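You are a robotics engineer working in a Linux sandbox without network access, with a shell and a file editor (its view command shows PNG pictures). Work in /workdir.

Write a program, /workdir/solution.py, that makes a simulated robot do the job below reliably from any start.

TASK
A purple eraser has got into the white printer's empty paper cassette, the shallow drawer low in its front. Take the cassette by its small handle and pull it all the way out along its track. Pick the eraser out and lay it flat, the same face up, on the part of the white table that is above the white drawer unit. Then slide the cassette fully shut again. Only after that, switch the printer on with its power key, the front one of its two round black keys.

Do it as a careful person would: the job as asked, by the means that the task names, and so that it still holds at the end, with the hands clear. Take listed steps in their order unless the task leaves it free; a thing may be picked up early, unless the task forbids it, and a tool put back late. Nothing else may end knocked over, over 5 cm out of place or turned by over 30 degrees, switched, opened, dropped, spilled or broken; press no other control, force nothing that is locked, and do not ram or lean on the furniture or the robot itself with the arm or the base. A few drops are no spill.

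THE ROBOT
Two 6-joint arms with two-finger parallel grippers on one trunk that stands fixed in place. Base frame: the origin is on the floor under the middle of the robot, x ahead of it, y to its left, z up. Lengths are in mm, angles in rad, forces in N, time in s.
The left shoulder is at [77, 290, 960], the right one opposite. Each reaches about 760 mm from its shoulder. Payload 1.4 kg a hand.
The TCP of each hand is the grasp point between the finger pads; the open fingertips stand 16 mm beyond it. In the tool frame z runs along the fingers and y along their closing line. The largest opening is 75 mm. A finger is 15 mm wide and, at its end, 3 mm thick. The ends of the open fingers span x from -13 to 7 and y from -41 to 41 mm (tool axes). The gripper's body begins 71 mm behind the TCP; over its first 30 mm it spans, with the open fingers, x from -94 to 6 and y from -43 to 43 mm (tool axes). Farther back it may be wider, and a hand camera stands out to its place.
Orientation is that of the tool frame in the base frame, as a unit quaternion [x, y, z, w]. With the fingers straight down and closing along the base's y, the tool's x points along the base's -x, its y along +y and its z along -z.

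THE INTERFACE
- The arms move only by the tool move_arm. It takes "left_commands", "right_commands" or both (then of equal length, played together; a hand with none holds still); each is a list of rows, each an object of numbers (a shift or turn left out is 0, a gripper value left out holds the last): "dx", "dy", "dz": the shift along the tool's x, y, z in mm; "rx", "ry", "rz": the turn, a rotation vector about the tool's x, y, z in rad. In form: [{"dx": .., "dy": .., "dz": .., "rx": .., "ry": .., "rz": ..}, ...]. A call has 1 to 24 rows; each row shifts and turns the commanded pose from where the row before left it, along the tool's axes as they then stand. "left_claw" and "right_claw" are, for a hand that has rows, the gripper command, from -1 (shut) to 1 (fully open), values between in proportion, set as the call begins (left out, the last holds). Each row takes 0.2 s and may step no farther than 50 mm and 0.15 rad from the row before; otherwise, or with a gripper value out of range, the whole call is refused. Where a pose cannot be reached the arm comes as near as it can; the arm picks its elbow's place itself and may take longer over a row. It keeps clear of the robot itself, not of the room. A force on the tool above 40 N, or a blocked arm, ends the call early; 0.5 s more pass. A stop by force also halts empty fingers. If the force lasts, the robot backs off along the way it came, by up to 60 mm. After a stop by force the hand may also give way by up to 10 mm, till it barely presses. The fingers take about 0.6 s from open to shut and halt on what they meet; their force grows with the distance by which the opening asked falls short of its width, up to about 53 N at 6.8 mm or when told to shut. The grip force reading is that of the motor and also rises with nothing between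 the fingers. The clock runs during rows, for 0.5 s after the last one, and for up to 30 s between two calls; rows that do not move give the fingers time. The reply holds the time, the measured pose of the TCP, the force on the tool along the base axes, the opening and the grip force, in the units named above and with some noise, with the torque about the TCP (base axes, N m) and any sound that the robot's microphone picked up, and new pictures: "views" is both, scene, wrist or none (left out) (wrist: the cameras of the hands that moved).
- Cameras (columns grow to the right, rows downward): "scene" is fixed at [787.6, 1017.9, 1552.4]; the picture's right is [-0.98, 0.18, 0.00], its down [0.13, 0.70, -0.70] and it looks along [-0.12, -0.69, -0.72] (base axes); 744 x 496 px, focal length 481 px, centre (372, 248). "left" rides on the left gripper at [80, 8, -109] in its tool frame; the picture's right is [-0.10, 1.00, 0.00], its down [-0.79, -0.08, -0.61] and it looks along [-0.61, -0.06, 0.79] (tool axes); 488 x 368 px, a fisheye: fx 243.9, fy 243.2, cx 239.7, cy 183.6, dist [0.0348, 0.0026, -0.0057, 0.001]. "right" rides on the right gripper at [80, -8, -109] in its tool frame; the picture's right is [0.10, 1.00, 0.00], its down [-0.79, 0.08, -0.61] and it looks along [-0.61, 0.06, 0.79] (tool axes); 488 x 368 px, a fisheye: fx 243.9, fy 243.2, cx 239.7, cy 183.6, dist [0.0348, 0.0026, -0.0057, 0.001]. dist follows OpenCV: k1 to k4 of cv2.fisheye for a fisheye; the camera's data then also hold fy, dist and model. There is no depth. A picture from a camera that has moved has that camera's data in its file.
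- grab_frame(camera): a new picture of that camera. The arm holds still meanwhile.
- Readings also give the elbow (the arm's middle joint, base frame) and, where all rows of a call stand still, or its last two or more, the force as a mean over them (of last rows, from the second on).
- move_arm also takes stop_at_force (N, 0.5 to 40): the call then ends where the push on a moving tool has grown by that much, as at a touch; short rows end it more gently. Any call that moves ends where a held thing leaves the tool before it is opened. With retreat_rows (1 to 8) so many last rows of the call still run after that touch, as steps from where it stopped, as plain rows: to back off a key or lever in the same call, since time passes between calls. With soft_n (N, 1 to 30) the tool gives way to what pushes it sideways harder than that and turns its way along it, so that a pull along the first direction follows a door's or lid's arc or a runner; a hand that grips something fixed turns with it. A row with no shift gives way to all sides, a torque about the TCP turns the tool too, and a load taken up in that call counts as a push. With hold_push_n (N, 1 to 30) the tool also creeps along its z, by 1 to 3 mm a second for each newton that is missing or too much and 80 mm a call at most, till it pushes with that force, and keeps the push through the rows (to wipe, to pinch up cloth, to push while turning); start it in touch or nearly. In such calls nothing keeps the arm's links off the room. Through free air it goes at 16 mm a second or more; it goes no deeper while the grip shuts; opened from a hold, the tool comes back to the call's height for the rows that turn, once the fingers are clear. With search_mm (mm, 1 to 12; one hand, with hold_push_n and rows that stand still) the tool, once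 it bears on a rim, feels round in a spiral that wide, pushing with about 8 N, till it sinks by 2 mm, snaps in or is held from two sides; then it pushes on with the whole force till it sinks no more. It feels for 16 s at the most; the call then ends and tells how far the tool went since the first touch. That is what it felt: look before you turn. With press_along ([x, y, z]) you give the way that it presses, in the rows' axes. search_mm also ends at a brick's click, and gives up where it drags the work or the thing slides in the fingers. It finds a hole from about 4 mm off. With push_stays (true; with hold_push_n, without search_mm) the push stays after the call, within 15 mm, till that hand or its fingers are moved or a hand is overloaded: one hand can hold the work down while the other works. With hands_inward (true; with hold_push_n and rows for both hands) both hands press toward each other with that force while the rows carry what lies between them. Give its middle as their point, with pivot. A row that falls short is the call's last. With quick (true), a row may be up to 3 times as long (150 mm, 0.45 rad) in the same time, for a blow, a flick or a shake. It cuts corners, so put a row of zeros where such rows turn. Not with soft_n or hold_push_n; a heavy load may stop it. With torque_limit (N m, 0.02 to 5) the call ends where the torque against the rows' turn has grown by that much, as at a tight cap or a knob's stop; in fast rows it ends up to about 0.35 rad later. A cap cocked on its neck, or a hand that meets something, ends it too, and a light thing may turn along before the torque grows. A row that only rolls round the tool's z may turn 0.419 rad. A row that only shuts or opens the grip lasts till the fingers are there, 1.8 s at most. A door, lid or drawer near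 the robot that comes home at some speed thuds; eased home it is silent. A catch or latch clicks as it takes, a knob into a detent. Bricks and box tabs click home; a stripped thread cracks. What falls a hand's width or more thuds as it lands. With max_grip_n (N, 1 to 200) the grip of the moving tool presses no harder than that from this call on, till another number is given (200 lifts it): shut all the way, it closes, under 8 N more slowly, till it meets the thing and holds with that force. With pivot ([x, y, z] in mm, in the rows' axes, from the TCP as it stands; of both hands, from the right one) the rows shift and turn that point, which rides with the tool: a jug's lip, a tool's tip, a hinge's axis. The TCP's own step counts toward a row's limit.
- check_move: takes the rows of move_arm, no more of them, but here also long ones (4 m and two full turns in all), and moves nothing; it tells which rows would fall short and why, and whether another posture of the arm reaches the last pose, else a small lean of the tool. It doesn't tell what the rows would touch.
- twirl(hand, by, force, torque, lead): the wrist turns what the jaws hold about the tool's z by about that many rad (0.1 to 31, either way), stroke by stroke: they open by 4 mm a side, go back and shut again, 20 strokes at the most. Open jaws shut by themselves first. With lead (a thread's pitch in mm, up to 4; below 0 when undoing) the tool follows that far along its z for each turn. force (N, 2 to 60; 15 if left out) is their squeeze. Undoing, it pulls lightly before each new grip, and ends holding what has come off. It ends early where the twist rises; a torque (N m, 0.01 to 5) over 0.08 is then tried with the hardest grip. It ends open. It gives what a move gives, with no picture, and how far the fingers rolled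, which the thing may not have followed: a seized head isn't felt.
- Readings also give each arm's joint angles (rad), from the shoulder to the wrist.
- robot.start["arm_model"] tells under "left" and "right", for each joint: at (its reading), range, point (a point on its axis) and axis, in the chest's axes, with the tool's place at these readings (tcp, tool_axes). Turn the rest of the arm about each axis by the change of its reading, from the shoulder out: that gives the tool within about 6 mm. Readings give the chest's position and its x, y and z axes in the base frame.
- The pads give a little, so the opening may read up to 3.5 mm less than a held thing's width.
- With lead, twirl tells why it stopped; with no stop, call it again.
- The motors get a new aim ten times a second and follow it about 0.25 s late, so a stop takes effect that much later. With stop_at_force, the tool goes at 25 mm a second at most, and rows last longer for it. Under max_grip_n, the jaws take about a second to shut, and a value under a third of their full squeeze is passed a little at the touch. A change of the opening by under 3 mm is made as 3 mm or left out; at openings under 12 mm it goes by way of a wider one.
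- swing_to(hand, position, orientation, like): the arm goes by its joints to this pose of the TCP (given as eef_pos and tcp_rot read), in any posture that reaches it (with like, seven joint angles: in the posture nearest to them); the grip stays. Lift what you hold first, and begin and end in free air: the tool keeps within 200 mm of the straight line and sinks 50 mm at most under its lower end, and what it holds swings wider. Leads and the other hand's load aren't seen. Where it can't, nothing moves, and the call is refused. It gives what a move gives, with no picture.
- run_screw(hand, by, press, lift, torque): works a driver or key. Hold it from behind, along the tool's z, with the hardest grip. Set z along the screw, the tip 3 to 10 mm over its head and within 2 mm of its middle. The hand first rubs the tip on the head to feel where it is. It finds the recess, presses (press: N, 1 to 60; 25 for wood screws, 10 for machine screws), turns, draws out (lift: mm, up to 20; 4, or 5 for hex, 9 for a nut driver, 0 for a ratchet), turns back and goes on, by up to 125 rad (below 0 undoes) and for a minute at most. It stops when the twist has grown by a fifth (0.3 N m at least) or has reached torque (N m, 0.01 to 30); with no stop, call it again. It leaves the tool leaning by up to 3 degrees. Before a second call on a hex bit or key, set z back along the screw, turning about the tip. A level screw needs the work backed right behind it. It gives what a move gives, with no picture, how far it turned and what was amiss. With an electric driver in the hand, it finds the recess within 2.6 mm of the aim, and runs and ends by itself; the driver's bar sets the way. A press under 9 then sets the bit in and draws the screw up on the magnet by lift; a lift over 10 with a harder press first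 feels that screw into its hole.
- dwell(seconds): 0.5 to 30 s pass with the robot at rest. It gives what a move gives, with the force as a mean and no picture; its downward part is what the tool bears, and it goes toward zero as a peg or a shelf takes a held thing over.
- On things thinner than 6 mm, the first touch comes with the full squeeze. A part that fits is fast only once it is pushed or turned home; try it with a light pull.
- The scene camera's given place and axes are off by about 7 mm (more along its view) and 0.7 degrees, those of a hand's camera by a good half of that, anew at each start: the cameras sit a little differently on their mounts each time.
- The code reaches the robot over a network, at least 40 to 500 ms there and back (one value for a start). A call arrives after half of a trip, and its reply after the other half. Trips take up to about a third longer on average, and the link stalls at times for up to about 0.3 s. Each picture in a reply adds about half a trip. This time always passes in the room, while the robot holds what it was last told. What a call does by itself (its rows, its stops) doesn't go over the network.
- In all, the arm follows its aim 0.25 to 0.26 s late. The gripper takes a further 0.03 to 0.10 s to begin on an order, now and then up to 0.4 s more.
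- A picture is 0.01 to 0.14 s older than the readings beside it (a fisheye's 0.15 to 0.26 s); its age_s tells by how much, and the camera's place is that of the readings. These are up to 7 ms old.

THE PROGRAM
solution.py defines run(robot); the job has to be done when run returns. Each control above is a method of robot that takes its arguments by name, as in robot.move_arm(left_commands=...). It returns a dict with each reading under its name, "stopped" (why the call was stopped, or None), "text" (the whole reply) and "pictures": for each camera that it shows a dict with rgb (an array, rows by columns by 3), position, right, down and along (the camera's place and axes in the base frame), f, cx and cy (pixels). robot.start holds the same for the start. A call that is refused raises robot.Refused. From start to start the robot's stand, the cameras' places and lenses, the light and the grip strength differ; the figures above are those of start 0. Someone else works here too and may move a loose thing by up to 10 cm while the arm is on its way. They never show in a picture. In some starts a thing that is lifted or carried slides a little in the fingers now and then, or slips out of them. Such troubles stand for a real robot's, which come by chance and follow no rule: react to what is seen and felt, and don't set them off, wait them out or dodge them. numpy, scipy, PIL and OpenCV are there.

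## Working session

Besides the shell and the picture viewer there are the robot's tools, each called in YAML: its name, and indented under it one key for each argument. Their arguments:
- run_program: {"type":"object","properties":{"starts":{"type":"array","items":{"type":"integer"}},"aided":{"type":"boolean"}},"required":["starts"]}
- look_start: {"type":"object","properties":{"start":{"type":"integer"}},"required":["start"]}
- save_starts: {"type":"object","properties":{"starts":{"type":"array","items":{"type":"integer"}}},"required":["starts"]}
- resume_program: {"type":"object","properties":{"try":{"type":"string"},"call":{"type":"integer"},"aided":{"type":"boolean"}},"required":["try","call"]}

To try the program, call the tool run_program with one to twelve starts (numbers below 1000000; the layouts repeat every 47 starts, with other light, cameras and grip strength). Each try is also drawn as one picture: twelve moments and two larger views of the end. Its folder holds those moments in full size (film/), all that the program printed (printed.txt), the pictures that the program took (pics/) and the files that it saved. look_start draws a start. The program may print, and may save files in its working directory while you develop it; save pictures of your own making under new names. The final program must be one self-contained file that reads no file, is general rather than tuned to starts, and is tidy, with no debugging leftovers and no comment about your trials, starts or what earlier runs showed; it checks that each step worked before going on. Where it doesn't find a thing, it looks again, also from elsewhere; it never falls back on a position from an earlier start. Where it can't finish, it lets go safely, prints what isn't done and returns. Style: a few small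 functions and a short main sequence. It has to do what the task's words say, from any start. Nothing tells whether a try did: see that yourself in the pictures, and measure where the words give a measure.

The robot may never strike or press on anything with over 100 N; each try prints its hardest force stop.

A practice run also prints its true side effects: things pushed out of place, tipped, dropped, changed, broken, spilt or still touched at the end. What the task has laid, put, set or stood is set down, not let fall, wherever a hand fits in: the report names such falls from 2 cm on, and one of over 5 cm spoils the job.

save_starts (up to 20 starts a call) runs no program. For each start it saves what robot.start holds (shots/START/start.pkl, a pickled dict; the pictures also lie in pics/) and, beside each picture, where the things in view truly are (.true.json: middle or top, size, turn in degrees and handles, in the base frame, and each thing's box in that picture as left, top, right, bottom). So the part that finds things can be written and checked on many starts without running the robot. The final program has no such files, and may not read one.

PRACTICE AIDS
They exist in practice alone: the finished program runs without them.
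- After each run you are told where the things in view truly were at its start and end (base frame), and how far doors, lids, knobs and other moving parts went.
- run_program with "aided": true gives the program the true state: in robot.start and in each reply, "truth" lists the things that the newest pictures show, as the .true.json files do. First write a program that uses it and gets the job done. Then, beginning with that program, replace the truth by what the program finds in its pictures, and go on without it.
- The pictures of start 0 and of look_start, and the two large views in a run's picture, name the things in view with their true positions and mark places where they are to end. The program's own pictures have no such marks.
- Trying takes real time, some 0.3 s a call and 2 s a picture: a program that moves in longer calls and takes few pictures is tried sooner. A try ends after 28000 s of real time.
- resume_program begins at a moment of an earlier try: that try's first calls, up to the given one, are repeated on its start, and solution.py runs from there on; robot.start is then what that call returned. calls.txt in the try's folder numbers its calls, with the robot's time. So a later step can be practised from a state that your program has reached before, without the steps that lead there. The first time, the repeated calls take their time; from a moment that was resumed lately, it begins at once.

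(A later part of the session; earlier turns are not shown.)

```bash
cd /workdir; wc -l core.py; cut -c1-190 runs/008_start1/dev.txt
```

```text
773 core.py
1.4 l park<find_printer 4 cmd [ 18.1 173.1 -17.5] got [ 21.7 174.6 -15.2] at [331.9 301.5 960.9] F [0.5, -2.1, -0.6] w 75.0 0.1 el 1.958 
2.7 r find_printer 4 cmd [139.5  58.4 -49.2] got [143.2  56.9 -24.7] at [ 436.3 -101.2  951.4] F [-5.1, -4.5, -2.2] w 75.0 0.0 el 1.477 
   LOOK 0 False -inf 0.0 x [0. 0. 0.] [0. 0. 0.] 0.0 moved [0. 0. 0.] [0. 0. 0.]
7.3 r find_printer 13 cmd [-17.2  25.1 -27. ] got [  7.9  42.1 -21.9] at [444.2 -59.  929.6] F [3.5, 1.6, -0.8] w 75.0 0.0 el 2.021 
   LOOK 1 True 194.0 0.83 x [-613.6   77.7   -2.2] [ 1.8  1.8 -1.4] -0.3 moved [-613.6   77.7   -2.2] [ 1.8  1.8 -1.4]
10.4 l look_from<find_spot 2 cmd [ 21.3   1.8 -11.4] got [21.1  0.6 -9.1] at [-260.6  379.8  951.8] F [-1.8, -1.3, 1.1] w 75.0 0.0 el 2.005 
   LOOK 2 True 118.0 0.78 x [-618.8   82.9    5.4] [ 0.6 -0.7 -1.8] -0.1 moved [-5.2  5.2  5.4] [ 0.6 -0.7 -1.8]
12.5 l look_from<find_spot 2 cmd [ 37.9 -55.5 -55.1] got [ 34.2 -53.9 -58.8] at [-231.6  331.1  898.4] F [-6.2, 1.9, -1.1] w 75.0 0.0 el 1.831 
   LOOK 3 True 116.0 0.71 x [-618.4   85.6    5.5] [ 0.3 -0.6 -1.6] 119.2 moved [0.4 2.7 0.1] [-0.3  0.1  0.2]
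15.0 l look_from<find_spot 4 cmd [141.8  91.6 -20. ] got [136.4  95.5   0.9] at [-94.7 429.3 899.3] F [-2.6, -1.6, 0.7] w 75.0 0.0 el 1.709 
   LOOK 4 True 130.0 0.72 x [-616.7   83.9    2.8] [ 0.8 -0.4 -1.9] -0.4 moved [ 1.7 -1.7 -2.7] [ 0.5  0.2 -0.2]
17.7 l park<find_spot 5 cmd [-201.3  -36.8   39.2] got [-185.1  -45.9   66.6] at [-278.1  381.9  963.3] F [4.5, 2.1, 2.1] w 75.0 0.1 el 1.943 
18.7 r set_cassette 2 cmd [ 79.1 -17.8 -23.7] got [ 77.  -19.5 -12.2] at [-92.3  -0.7 915.2] F [-5.7, -3.3, 0.4] w 75.0 0.0 el 1.957 
19.8 r look_from<look_at_handle 3 cmd [ 29.1   0.6 -75.5] got [ 32.2   1.  -73.1] at [-60.1   0.3 842.1] F [-6.5, -2.3, 1.6] w 18.6 0.0 el 1.916 
   LOOK 5 True 145.0 0.84 x [-614.4   79.9   -3.4] [ 2.1  1.4 -0.8] 0.2 moved [-0.9  2.3 -1.2] [ 0.2 -0.4  0.6]
21.9 r look_from<look_at_handle 2 cmd [ 29.1  -2.4 -32.5] got [ 30.2  -3.1 -30.5] at [-30.7  -0.6 809.9] F [-6.8, -2.3, 1.2] w 18.6 0.0 el 1.78 
   LOOK 6 True 123.0 0.83 x [-614.3   79.6   -3.7] [ 2.   1.4 -0.9] 0.1 moved [ 0.2 -0.3 -0.4] [-0.1 -0.  -0.1]
24.1 r settle<take_handle 3 cmd [ 14.9   1.  -18.1] got [ 15.3   1.1 -18.3] at [-15.3   0.1 791.4] F [-8.7, -3.1, 2.8] w 18.6 0.0 el 1.702 
25.5 r settle<take_handle 4 cmd [ 10.9  -0.1 -11.1] got [11.5  0.9 -9.7] at [ -3.8   1.  781.7] F [-8.0, -3.6, 2.9] w 18.5 0.0 el 1.641 
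27.2 r grip<take_handle 5 cmd [0. 0. 0.] got [-0.1  0.1  0. ] at [ -3.9   1.1 781.7] F [-4.0, -0.6, 1.6] w 5.4 54.9 el 1.639 
30.6 r run_cassette<set_cassette 14 cmd [-118.9   -0.    -0. ] got [-107.7    1.6    0.2] at [-111.6    2.7  781.9] F [4.7, 3.3, 0.3] w 5.4 55.4 el 2.171 
31.5 r run_cassette<set_cassette 2 cmd [-4.  0. -0.] got [-3.9  0.3 -0.3] at [-115.5    3.   781.6] F [5.1, 1.6, -0.3] w 5.4 54.9 el 2.187 
32.5 r run_cassette<set_cassette 2 cmd [-4.  0.  0.] got [-4.3  0.   0.3] at [-119.8    3.   781.9] F [5.3, 2.6, -0.6] w 5.4 54.9 el 2.204 
33.5 r run_cassette<set_cassette 2 cmd [-4.  0.  0.] got [-4.4 -0.3 -0.2] at [-124.2    2.7  781.7] F [4.1, 1.2, 0.5] w 5.4 55.2 el 2.222 
34.4 r run_cassette<set_cassette 2 cmd [-4.  0.  0.] got [-3.1 -0.2  0. ] at [-127.3    2.5  781.7] F [3.6, 1.9, -0.1] w 5.4 54.8 el 2.236 
35.4 r run_cassette<set_cassette 2 cmd [-4. -0. -0.] got [-4.   0.2  0. ] at [-131.3    2.7  781.7] F [5.7, 1.6, -0.4] w 5.4 54.6 el 2.25 
36.1 r run_cassette<set_cassette 1 cmd [ 3. -0.  0.] got [ 0.6 -1.1  0.1] at [-130.7    1.6  781.8] F [2.2, -0.1, 0.5] w 5.4 55.0 el 2.25 
37.9 r grip<set_cassette 5 cmd [0. 0. 0.] got [-3.2 -1.5 -3.9] at [-133.9    0.1  777.9] F [0.7, 0.6, -1.0] w 19.4 0.1 el 2.25 
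39.2 r set_cassette 4 cmd [-17.7  -0.   17.7] got [-19.1  -2.6  11.8] at [-153.    -2.5  789.7] F [2.3, 0.3, -2.6] w 19.4 0.0 el 2.314 
40.2 r look_from<look_at_handle 2 cmd [-21.5   2.4  35.8] got [-21.4   5.   36.6] at [-174.4    2.5  826.3] F [3.6, 1.6, -2.2] w 19.4 0.0 el 2.363 
   LOOK 7 True 148.0 0.76 x [-612.5   78.3   -4.4] [ 1.7  1.3 -1.3] 124.6 moved [ 1.8 -1.3 -0.7] [-0.3 -0.1 -0.4]
42.5 r park<set_cassette 3 cmd [-20.    0.   64.2] got [-26.4  -1.5  57.8] at [-199.7   -0.4  883.6] F [0.3, -1.0, -4.2] w 19.4 0.0 el 2.363 
45.9 r park<set_cassette 14 cmd [-186.7 -118.3  -17.2] got [ -83.1 -216.4   80.1] at [-282.8 -216.8  963.7] F [-2.3, 0.2, -0.6] w 74.7 0.0 el 1.974 
48.0 l look_from<seek_eraser 8 cmd [ 223.7 -215.4 -108. ] got [ 161.6 -284.   -58.2] at [-116.5   97.9  905.1] F [-7.1, 4.8, -1.2] w 75.0 0.1 el 1.443 
   LOOK 8 True 129.0 0.66 x [-614.3   86.8   -0.4] [ 1.3 -1.2 -1.5] 125.2 moved [ 2.4  2.9 -3.2] [ 0.4 -0.9  0.4]
   ERASER Eraser(foot=array([-57.8,  -0.2, 769. ]), yaw=np.float64(270.52959580079005))
   PLAN left (51, np.float64(-89.47040419920995), np.float64(38.0), 22.0, -15)
51.4 l pick<move_eraser 7 cmd [ 81.9 -68.4 -21.9] got [ 52.5 -92.5  -6.9] at [-61.6   8.2 895.1] F [-4.5, 2.0, 0.2] w 75.0 0.1 el 0.323 
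52.3 l look_from<pick 2 cmd [  3.8  -3.4 -46.3] got [  0.9  -5.2 -48.3] at [-60.7   3.  846.8] F [-2.3, 0.7, 0.5] w 38.0 0.0 el 0.375 
   LOOK 9 True 44.0 0.69 x [-616.6   93.     1.1] [ 0.3 -1.4 -0.6] 124.1 moved [-2.4  6.3  1.5] [-0.9 -0.1  0.9]
   ERASER Eraser(foot=array([-62.9,   3.5, 769. ]), yaw=np.float64(271.12182575455427))
55.2 l settle<pick 6 cmd [  0.1  -1.2 -42.6] got [ -1.6  -0.2 -48.1] at [-64.6   9.1 800.3] F [8.3, -3.9, -1.5] w 38.0 0.1 el 0.569 
56.0 l settle<pick 1 cmd [ 1.7 -1.   5.5] got [ 3.3 -1.8 11.6] at [-61.3   7.3 811.9] F [-6.4, 2.4, 0.2] w 38.0 0.1 el 0.524 
56.7 l settle<pick 1 cmd [-1.6  0.8 -6.1] got [ -4.    2.3 -14.4] at [-65.3   9.6 797.5] F [5.8, -2.5, -0.5] w 38.0 0.0 el 0.576 
57.7 l settle<pick 2 cmd [ 2.4 -1.5  8.3] got [ 6.5 -3.5 19.8] at [-58.8   6.1 817.3] F [1.2, -0.5, 0.6] w 38.0 0.0 el 0.48 
58.6 l settle<pick 2 cmd [ -4.1   2.  -11.5] got [ -8.5   5.2 -27.3] at [-67.3  11.3 790. ] F [9.6, -4.8, -2.8] w 38.0 0.0 el 0.611 
59.8 l settle<pick 3 cmd [ 4.4 -3.2 15.8] got [ 8.6 -6.6 32.4] at [-58.7   4.7 822.4] F [-2.9, 1.4, -0.5] w 38.0 0.1 el 0.429 
61.0 l settle<pick 3 cmd [ -4.2   3.4 -16.6] got [ -8.8   6.3 -32.9] at [-67.5  11.  789.5] F [6.0, -3.0, -1.4] w 38.0 0.0 el 0.604 
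62.1 l settle<pick 2 cmd [ 4.6 -2.9 -5.7] got [ 8.7 -5.   8.3] at [-58.8   6.  797.8] F [-12.6, 5.6, 1.4] w 38.0 0.1 el 0.49 
63.3 l settle<pick 3 cmd [ -4.1   2.1 -14. ] got [-0.7 -2.  -8.9] at [-59.5   4.  788.9] F [11.5, -5.6, -0.5] w 38.0 0.1 el 0.599 
64.2 l settle<pick 2 cmd [-3.4  4.1 -5.2] got [-5.7  5.3 -1. ] at [-65.2   9.3 787.9] F [-7.3, 4.0, 1.2] w 38.0 0.1 el 0.545 
65.0 l settle<pick 1 cmd [ 2.3 -1.2 -4.1] got [ 3.9 -2.  -0.2] at [-61.3   7.3 787.7] F [-6.9, 3.3, 2.9] w 38.0 0.1 el 0.485 
65.7 l settle<pick 1 cmd [-1.6  0.8 -3.9] got [ 2.2 -3.4  0.8] at [-59.1   3.9 788.5] F [10.6, -5.6, 1.4] w 38.0 0.1 el 0.51 
66.7 l settle<pick 2 cmd [-3.8  4.2 -4.7] got [-4.1  0.8 -1.2] at [-63.2   4.7 787.3] F [0.0, -0.3, 5.1] w 38.0 0.1 el 0.635 
67.4 l settle<pick 1 cmd [ 0.3  3.4 -3.5] got [-0.3  4.7  0.4] at [-63.5   9.4 787.7] F [6.5, -2.9, 1.4] w 38.0 0.0 el 0.553 
69.6 l grip<pick 5 cmd [0. 0. 0.] got [ 0.3  0.3 -0.3] at [-63.2   9.7 787.4] F [5.1, -1.9, 4.9] w 21.2 26.5 el 0.576 
70.5 l settle<carry 2 cmd [ 5.4 -5.2 22.9] got [0.1 2.1 2. ] at [-63.1  11.8 789.4] F [-4.5, 2.6, 1.7] w 21.2 26.1 el 0.4 
71.3 l settle<carry 2 cmd [ 5.3 -7.3 20.9] got [-1.5  0.5  0.4] at [-64.6  12.3 789.8] F [-2.2, 1.2, 1.5] w 21.2 26.8 el 0.375 
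72.3 l settle<carry 2 cmd [ 6.9 -8.  20.4] got [-0.8  2.2  0.6] at [-65.4  14.5 790.4] F [-2.9, 2.0, 0.8] w 21.2 26.6 el 0.332 
73.2 l settle<carry 2 cmd [  7.8 -10.2  19.7] got [ 2.8 -2.2  7.9] at [-62.6  12.3 798.3] F [-1.1, 0.8, 0.8] w 21.2 26.6 el 0.286 
74.2 l settle<carry 2 cmd [ 4.9 -7.9 11.9] got [-0.3 -2.3  0.2] at [-62.9  10.  798.5] F [1.0, -0.8, -0.8] w 21.2 27.0 el 0.295 
74.9 l settle<carry 1 cmd [ 5.1 -5.5 11.8] got [-0.3 -0.4 -0.4] at [-63.2   9.6 798.1] F [1.2, 0.1, -1.2] w 21.2 26.8 el 0.298 
75.7 l settle<carry 1 cmd [ 5.4 -5.1 12.2] got [-1.2  0.4 -2.7] at [-64.4  10.  795.4] F [0.1, 0.3, -2.1] w 21.2 26.7 el 0.316 
78.0 l settle<carry 9 cmd [ 52.3 114.2  15.1] got [  7.3 123.7  13.1] at [-57.1 133.7 808.5] F [9.9, -3.3, -3.9] w 21.2 26.9 el 1.627 
78.8 l settle<carry 1 cmd [3.8 4.6 1.8] got [ 2.6  6.  -0.6] at [-54.5 139.7 807.9] F [2.3, -1.3, -3.0] w 21.2 26.5 el 1.627 
80.0 l settle<carry 3 cmd [  1.2  33.6 -21.1] got [  4.2  33.3 -12. ] at [-50.3 173.  795.9] F [2.8, -1.1, -0.3] w 21.2 26.6 el 1.684 
80.7 l settle<carry 1 cmd [-3.   0.3 -9.1] got [-0.2  0.2 -2.1] at [-50.5 173.2 793.8] F [2.6, -1.8, 0.8] w 21.2 26.3 el 1.705 
81.5 l settle<carry 1 cmd [-2.8  0.1 -7. ] got [-2.7  0.  -6.4] at [-53.2 173.2 787.4] F [-0.9, 0.6, 3.2] w 21.2 27.3 el 1.721 
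83.4 l settle<carry 7 cmd [-0.1 90.1 -0.6] got [ -3.5  90.1 -12.7] at [-56.7 263.3 774.7] F [4.6, -1.4, -2.8] w 21.2 26.6 el 1.822 
84.2 l settle<carry 1 cmd [ 3.4 -0.  12.1] got [-1.6  0.6  5.9] at [-58.3 263.9 780.6] F [1.2, -1.4, -3.4] w 21.2 27.1 el 1.812 
84.9 l settle<carry 1 cmd [ 5.  -0.6  6.2] got [5.8 0.2 7. ] at [-52.5 264.1 787.6] F [-1.4, -0.2, -3.1] w 21.2 27.0 el 1.784 
86.7 l settle<carry 6 cmd [-0.8 89.2 -0.8] got [-0.6 87.9  1.6] at [-53.1 352.  789.2] F [-1.7, -0.4, -1.9] w 21.2 26.7 el 1.773 
88.5 l settle<carry 6 cmd [17.7 86.4 -2.8] got [ 0.5 86.  -2.5] at [-52.6 438.  786.7] F [5.8, 0.2, -3.5] w 21.2 26.3 el 1.937 
89.8 l settle<carry 4 cmd [53.1  3.2  0.1] got [54.2  7.  10.6] at [  1.6 445.  797.3] F [-7.2, -0.8, 1.4] w 21.2 26.4 el 1.66 
90.6 l settle<carry 1 cmd [ -1.1  -3.8 -10.5] got [ -2.   -0.9 -10.8] at [ -0.4 444.1 786.5] F [-4.0, -0.6, 1.2] w 21.2 26.8 el 1.644 
91.3 l set_down<move_eraser 1 cmd [ 0. -0. -3.] got [-1.  -0.6 -4.3] at [ -1.4 443.5 782.2] F [-4.4, -1.0, 2.0] w 21.2 26.2 el 1.644 
92.1 l set_down<move_eraser 1 cmd [-0.  0. -3.] got [ 0.1 -0.5 -2.5] at [ -1.3 443.  779.7] F [-3.3, 0.2, 1.1] w 21.2 26.5 el 1.644 
92.8 l set_down<move_eraser 1 cmd [ 0. -0. -3.] got [ 0.1  0.  -2.9] at [ -1.2 443.  776.8] F [-1.2, 0.6, 1.0] w 21.2 26.1 el 1.644 
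93.6 l set_down<move_eraser 1 cmd [-0.  0. -3.] got [ 0.1  0.1 -2.8] at [ -1.1 443.1 774. ] F [-2.8, 0.1, 2.4] w 21.2 25.9 el 1.644 
94.3 l set_down<move_eraser 1 cmd [ 0. -0. -3.] got [ 0.5  0.1 -1.3] at [ -0.6 443.2 772.7] F [-3.5, -0.1, 2.5] w 21.2 26.8 el 1.644 
95.1 l set_down<move_eraser 1 cmd [-0.  0. -3.] got [ 1.3  0.3 -0.7] at [  0.7 443.5 772. ] F [-7.6, -0.8, 4.5] w 21.2 26.2 el 1.642 
95.9 l set_down<move_eraser 1 cmd [ 0. -0. -3.] got [2.  0.1 0. ] at [  2.7 443.6 772. ] F [-2.9, 0.2, 2.2] w 21.2 26.8 el 1.642 
96.6 l set_down<move_eraser 1 cmd [-0.  0.  3.] got [0.  0.1 0.2] at [  2.7 443.7 772.2] F [-4.6, -0.6, 2.2] w 21.2 26.9 el 1.642 
98.4 l grip<set_down 5 cmd [0. 0. 0.] got [ 0.   1.7 -0.3] at [  2.7 445.4 771.9] F [-4.3, -0.6, 1.9] w 47.1 0.1 el 1.637 
100.5 l move_eraser 8 cmd [ -0.    0.  108.1] got [-0.8 -1.2 91.5] at [  1.9 444.2 863.4] F [-0.2, -0.4, -3.2] w 47.2 0.0 el 1.532 
101.7 l look_from<seek_eraser 3 cmd [-93.9   1.3  30.5] got [-83.8  -4.   42.5] at [-81.9 440.2 905.9] F [6.7, 1.9, -0.4] w 75.0 0.1 el 1.717 
   LOOK 10 True 92.0 0.73 x [-617.1   87.2    2.6] [ 0.9 -0.3 -1.7] 124.6 moved [-0.5 -5.9  1.5] [ 0.5  1.1 -1.1]
   ERASER Eraser(foot=array([  4.1, 437.8, 757. ]), yaw=np.float64(345.31096224988863))
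104.5 l park<move_eraser 5 cmd [-211.4  -37.2   21.3] got [-205.4  -57.1   63.1] at [-287.8  377.3  970.4] F [6.0, 1.8, 1.6] w 75.0 0.0 el 1.937 
107.9 r set_cassette 14 cmd [ -69.7  157.4 -120.9] got [ 63.2 214.3 -64.3] at [-219.6   -2.5  899.4] F [-1.9, -2.1, 1.2] w 74.7 0.0 el 2.398 
108.8 r look_from<look_at_handle 2 cmd [ 31.2   2.4 -59.9] got [ 33.3   0.4 -58.3] at [-186.3   -2.1  841.1] F [-3.5, -2.0, 1.7] w 18.9 0.0 el 2.402 
   LOOK 11 True 153.0 0.76 x [-613.7   80.4   -3.7] [ 1.7  1.3 -1. ] 124.3 moved [-1.2  2.1  0.7] [-0.  -0.   0.3]
110.9 r look_from<look_at_handle 2 cmd [ 31.4  -0.  -33.9] got [ 32.8   0.5 -31.9] at [-154.7    0.4  809.9] F [-4.1, -2.4, 2.0] w 18.9 0.1 el 2.314 
   LOOK 12 True 147.0 0.76 x [-613.4   80.3   -3.8] [ 1.8  1.3 -1. ] 124.3 moved [ 0.3 -0.1 -0.1] [ 0.1  0.  -0.1]
113.2 r settle<take_handle 3 cmd [ 14.5  -0.3 -18.4] got [ 14.2  -1.  -19.1] at [-140.2   -0.7  790.8] F [-2.3, -1.4, 2.2] w 18.9 0.0 el 2.265 
114.6 r settle<take_handle 4 cmd [ 11.7   0.7 -10.6] got [11.1  0.8 -9.2] at [-129.1    0.1  781.6] F [-3.6, -0.6, 2.8] w 18.9 0.1 el 2.22 
116.3 r grip<take_handle 5 cmd [0. 0. 0.] got [1.  0.3 0.2] at [-128.1    0.4  781.8] F [-3.1, -0.8, 1.6] w 5.4 54.6 el 2.22 
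119.7 r run_cassette<set_cassette 14 cmd [118.3  -0.    0. ] got [115.5   0.7  -0.1] at [-12.6   1.1 781.7] F [-9.0, -4.0, 3.0] w 5.4 55.6 el 1.677 
120.7 r run_cassette<set_cassette 2 cmd [4. 0. 0.] got [3.  0.3 0. ] at [ -9.6   1.4 781.7] F [-6.4, -3.0, 2.5] w 5.4 55.2 el 1.658 
121.7 r run_cassette<set_cassette 2 cmd [ 4. -0. -0.] got [5.1 0.  0.4] at [ -4.5   1.4 782.1] F [-5.4, -1.3, 0.7] w 5.4 55.3 el 1.632  heard: click
122.6 r run_cassette<set_cassette 2 cmd [ 4. -0. -0.] got [ 1.5 -0.1 -0.4] at [ -3.    1.3 781.7] F [-9.4, -3.0, 3.6] w 5.4 55.0 el 1.614 
123.6 r run_cassette<set_cassette 2 cmd [4. 0. 0.] got [ 0.5 -0.4 -0.2] at [ -2.5   0.9 781.5] F [-11.9, -3.7, 5.1] w 5.4 54.9 el 1.592 
124.3 r run_cassette<set_cassette 1 cmd [-3. -0.  0.] got [-0.2  0.3  0.4] at [ -2.7   1.2 781.9] F [-4.4, -1.3, 4.9] w 5.4 55.2 el 1.592 
125.9 r grip<set_cassette 5 cmd [0. 0. 0.] got [ 0.1  0.8 -0.1] at [ -2.6   2.  781.8] F [-2.4, -0.5, 3.1] w 19.2 0.1 el 1.595 
127.3 r set_cassette 4 cmd [-17.7   0.   17.7] got [-10.7   0.7  11.6] at [-13.3   2.7 793.4] F [6.1, 1.6, -3.6] w 19.4 0.1 el 1.676 
128.2 r look_from<look_at_handle 2 cmd [-36.1  -2.8  32.2] got [-38.   -1.6  32.1] at [-51.3   1.1 825.5] F [6.3, 1.1, -1.9] w 19.4 0.1 el 1.874 
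   LOOK 13 True 125.0 0.79 x [-613.7   77.6   -4.4] [ 2.   1.4 -1. ] 0.2 moved [-0.4 -2.7 -0.6] [0.2 0.2 0. ]
130.5 r park<set_cassette 3 cmd [-20.   -0.   65.3] got [-20.3   2.1  67.3] at [-71.9   0.5 892. ] F [5.3, 1.9, -2.2] w 19.4 0.1 el 1.906 
133.8 r park<set_cassette 14 cmd [-278.5  -44.7  -29.4] got [-211.4 -220.3   65.9] at [-283.3 -219.8  957.9] F [1.8, -0.4, -1.5] w 74.4 0.1 el 1.981 
136.3 l look_from<press_key 9 cmd [ 268.9 -220.8 -127. ] got [ 263.8 -255.   -44.1] at [-24.  122.3 926.3] F [-10.4, 6.2, -1.3] w 0.0 41.4 el 1.215 
   LOOK 14 True 150.0 0.8 x [-615.2   86.8   -0.8] [ 1.7 -0.7 -1.3] -0.7 moved [ 1.9 -0.3 -3.4] [ 0.8 -0.4  0.4]
138.5 l look_from<press_key 3 cmd [ 55.2 -10.9 -39.4] got [ 55.7 -15.4 -37.1] at [ 33.8 106.2 886.2] F [-15.1, 6.5, -1.4] w 0.0 41.7 el 0.789 
   LOOK 15 True 139.0 0.78 x [-617.1   84.    -1.1] [ 1.9 -0.8 -1.5] -0.3 moved [-1.9 -2.8 -0.4] [ 0.2 -0.1 -0.2]
141.2 l settle<press_key 5 cmd [ 10.9   7.1 -32.9] got [  6.1   6.7 -35.7] at [ 39.3 110.  850.1] F [-8.9, 4.2, -0.2] w 0.0 41.9 el 0.792 
142.0 l settle<press_key 1 cmd [4.8 0.4 2.8] got [6.9 0.1 4.6] at [ 46.2 110.1 854.7] F [-10.8, 3.8, 0.1] w 0.0 42.0 el 0.735 
142.7 l settle<press_key 1 cmd [-2.1  0.3 -1.8] got [-1.9  0.7 -5.6] at [ 44.3 110.8 849.1] F [4.8, -2.5, 0.1] w 0.0 41.9 el 0.757 
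143.5 l settle<press_key 1 cmd [-0.2 -0.4  3.8] got [-0.7  0.3 -0.7] at [ 43.6 111.1 848.4] F [3.3, -1.2, 0.0] w 0.0 41.6 el 0.757 
144.2 l settle<press_key 1 cmd [ 0.5 -0.7  4.5] got [-0.5  0.2  1.8] at [ 43.1 111.3 850.2] F [-4.5, 1.9, -1.1] w 0.0 41.9 el 0.747 
145.0 l settle<press_key 1 cmd [ 1.  -0.9  2.7] got [ 2.9 -1.2 10.8] at [ 46.  110.1 861. ] F [-6.4, 1.6, -0.7] w 0.0 41.6 el 0.71 
145.9 l settle<press_key 2 cmd [-1.9  0.3 -8.1] got [-1.7 -0.1 -7.8] at [ 44.3 110.  853.2] F [1.0, -1.0, 1.0] w 0.0 42.1 el 0.74 
147.3 l settle<press_key 4 cmd [  5.1   0.4 -15.4] got [  1.3   0.5 -16.4] at [ 45.6 110.5 836.8] F [-0.7, -0.5, -0.3] w 0.0 41.5 el 0.73 
148.1 l settle<press_key 1 cmd [ 3.8 -0.1  1. ] got [ 6.5 -1.9  5.5] at [ 52.1 108.6 842.3] F [-9.9, 3.3, -0.3] w 0.0 41.5 el 0.672 
149.0 l settle<press_key 2 cmd [-2.7  1.8 -4.5] got [-1.4  1.  -8. ] at [ 50.7 109.6 834.3] F [7.3, -4.9, 1.3] w 0.0 41.8 el 0.707  heard: click
149.8 l settle<press_key 1 cmd [-1.3  0.8  3.5] got [-0.6  0.   0.9] at [ 50.1 109.6 835.2] F [7.3, -4.3, 0.4] w 0.0 42.0 el 0.723 
150.5 l settle<press_key 1 cmd [-0.7  0.8  2.6] got [-1.3  0.8 -0.3] at [ 48.8 110.4 834.9] F [9.5, -5.3, -1.7] w 0.0 41.9 el 0.738 
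151.3 l settle<press_key 1 cmd [ 0.6 -0.   2.9] got [-0.4  0.3 -0.4] at [ 48.4 110.7 834.5] F [-0.6, -0.6, -1.0] w 0.0 41.9 el 0.737 
152.0 l settle<press_key 1 cmd [ 1.  -0.3  3.3] got [-2.3  1.2  0.3] at [ 46.1 111.9 834.8] F [-9.0, 2.9, -0.1] w 0.0 42.2 el 0.726 
153.0 l press_key 2 cmd [ 1.  -0.  -2.8] got [ 3.2 -0.2  6.4] at [ 49.3 111.7 841.2] F [-7.8, 2.6, -0.4] w 0.0 41.9 el 0.707 
153.9 l press_key 2 cmd [ 1.  -0.  -2.8] got [0.6 0.6 0. ] at [ 49.9 112.3 841.2] F [-8.8, 2.9, 0.1] w 0.0 42.1 el 0.705 
154.9 l press_key 2 cmd [ 1.  -0.  -2.8] got [ 2.7 -0.8  0.5] at [ 52.6 111.5 841.7] F [-7.5, 3.9, 0.5] w 0.0 42.0 el 0.684 
156.0 l press_key 2 cmd [ 1.   0.  -2.8] got [ 1.3 -0.3 -2.6] at [ 53.9 111.2 839.1] F [2.9, -2.6, 1.1] w 0.0 42.1 el 0.668 
156.9 l press_key 2 cmd [ 1.   0.  -2.8] got [-0.3  0.2 -2.8] at [ 53.6 111.4 836.3] F [-0.1, -1.3, 0.7] w 0.0 41.8 el 0.668 
157.9 l press_key 2 cmd [ 1.   0.  -2.8] got [ 0.5  0.  -1. ] at [ 54.1 111.4 835.3] F [-10.5, 4.1, 1.5] w 0.0 41.8 el 0.663 
158.8 l press_key 2 cmd [ 1.   0.  -2.8] got [ 1.  -0.2 -0.3] at [ 55.1 111.2 835. ] F [0.2, -2.1, 1.8] w 0.0 41.7 el 0.654  heard: click
160.4 l press_key 5 cmd [-13.2   0.   37.8] got [-11.2   3.2  18.5] at [ 43.9 114.4 853.5] F [4.9, -1.9, -1.4] w 0.0 41.9 el 0.747 
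161.3 l look_from<press_key 2 cmd [-10.7  -4.1  30.5] got [-9.2  0.5 32.5] at [ 34.7 114.9 886. ] F [12.3, -4.9, 0.6] w 0.0 42.3 el 0.782 
   LOOK 16 True 126.0 0.78 x [-615.2   87.    -2.3] [ 1.8 -0.9 -1.3] -0.4 moved [ 1.9  3.  -1.2] [-0.  -0.   0.2]
163.6 l look_from<press_key 3 cmd [-65.2  -7.6  37.6] got [-64.7  -9.5  37.4] at [-28.1 108.4 921.9] F [10.1, -4.9, 0.6] w 0.0 42.3 el 1.199 
   LOOK 17 True 154.0 0.8 x [-615.5   86.6   -1.6] [ 1.9 -0.6 -1.6] -0.4 moved [-0.3 -0.5  0.7] [ 0.   0.2 -0.2]
167.1 l park<press_key 9 cmd [-207.   312.2  -33.4] got [-262.6  272.1   30.1] at [-291.2  380.   952.4] F [3.1, -1.5, -2.0] w 75.0 0.0 el 2.023 
```

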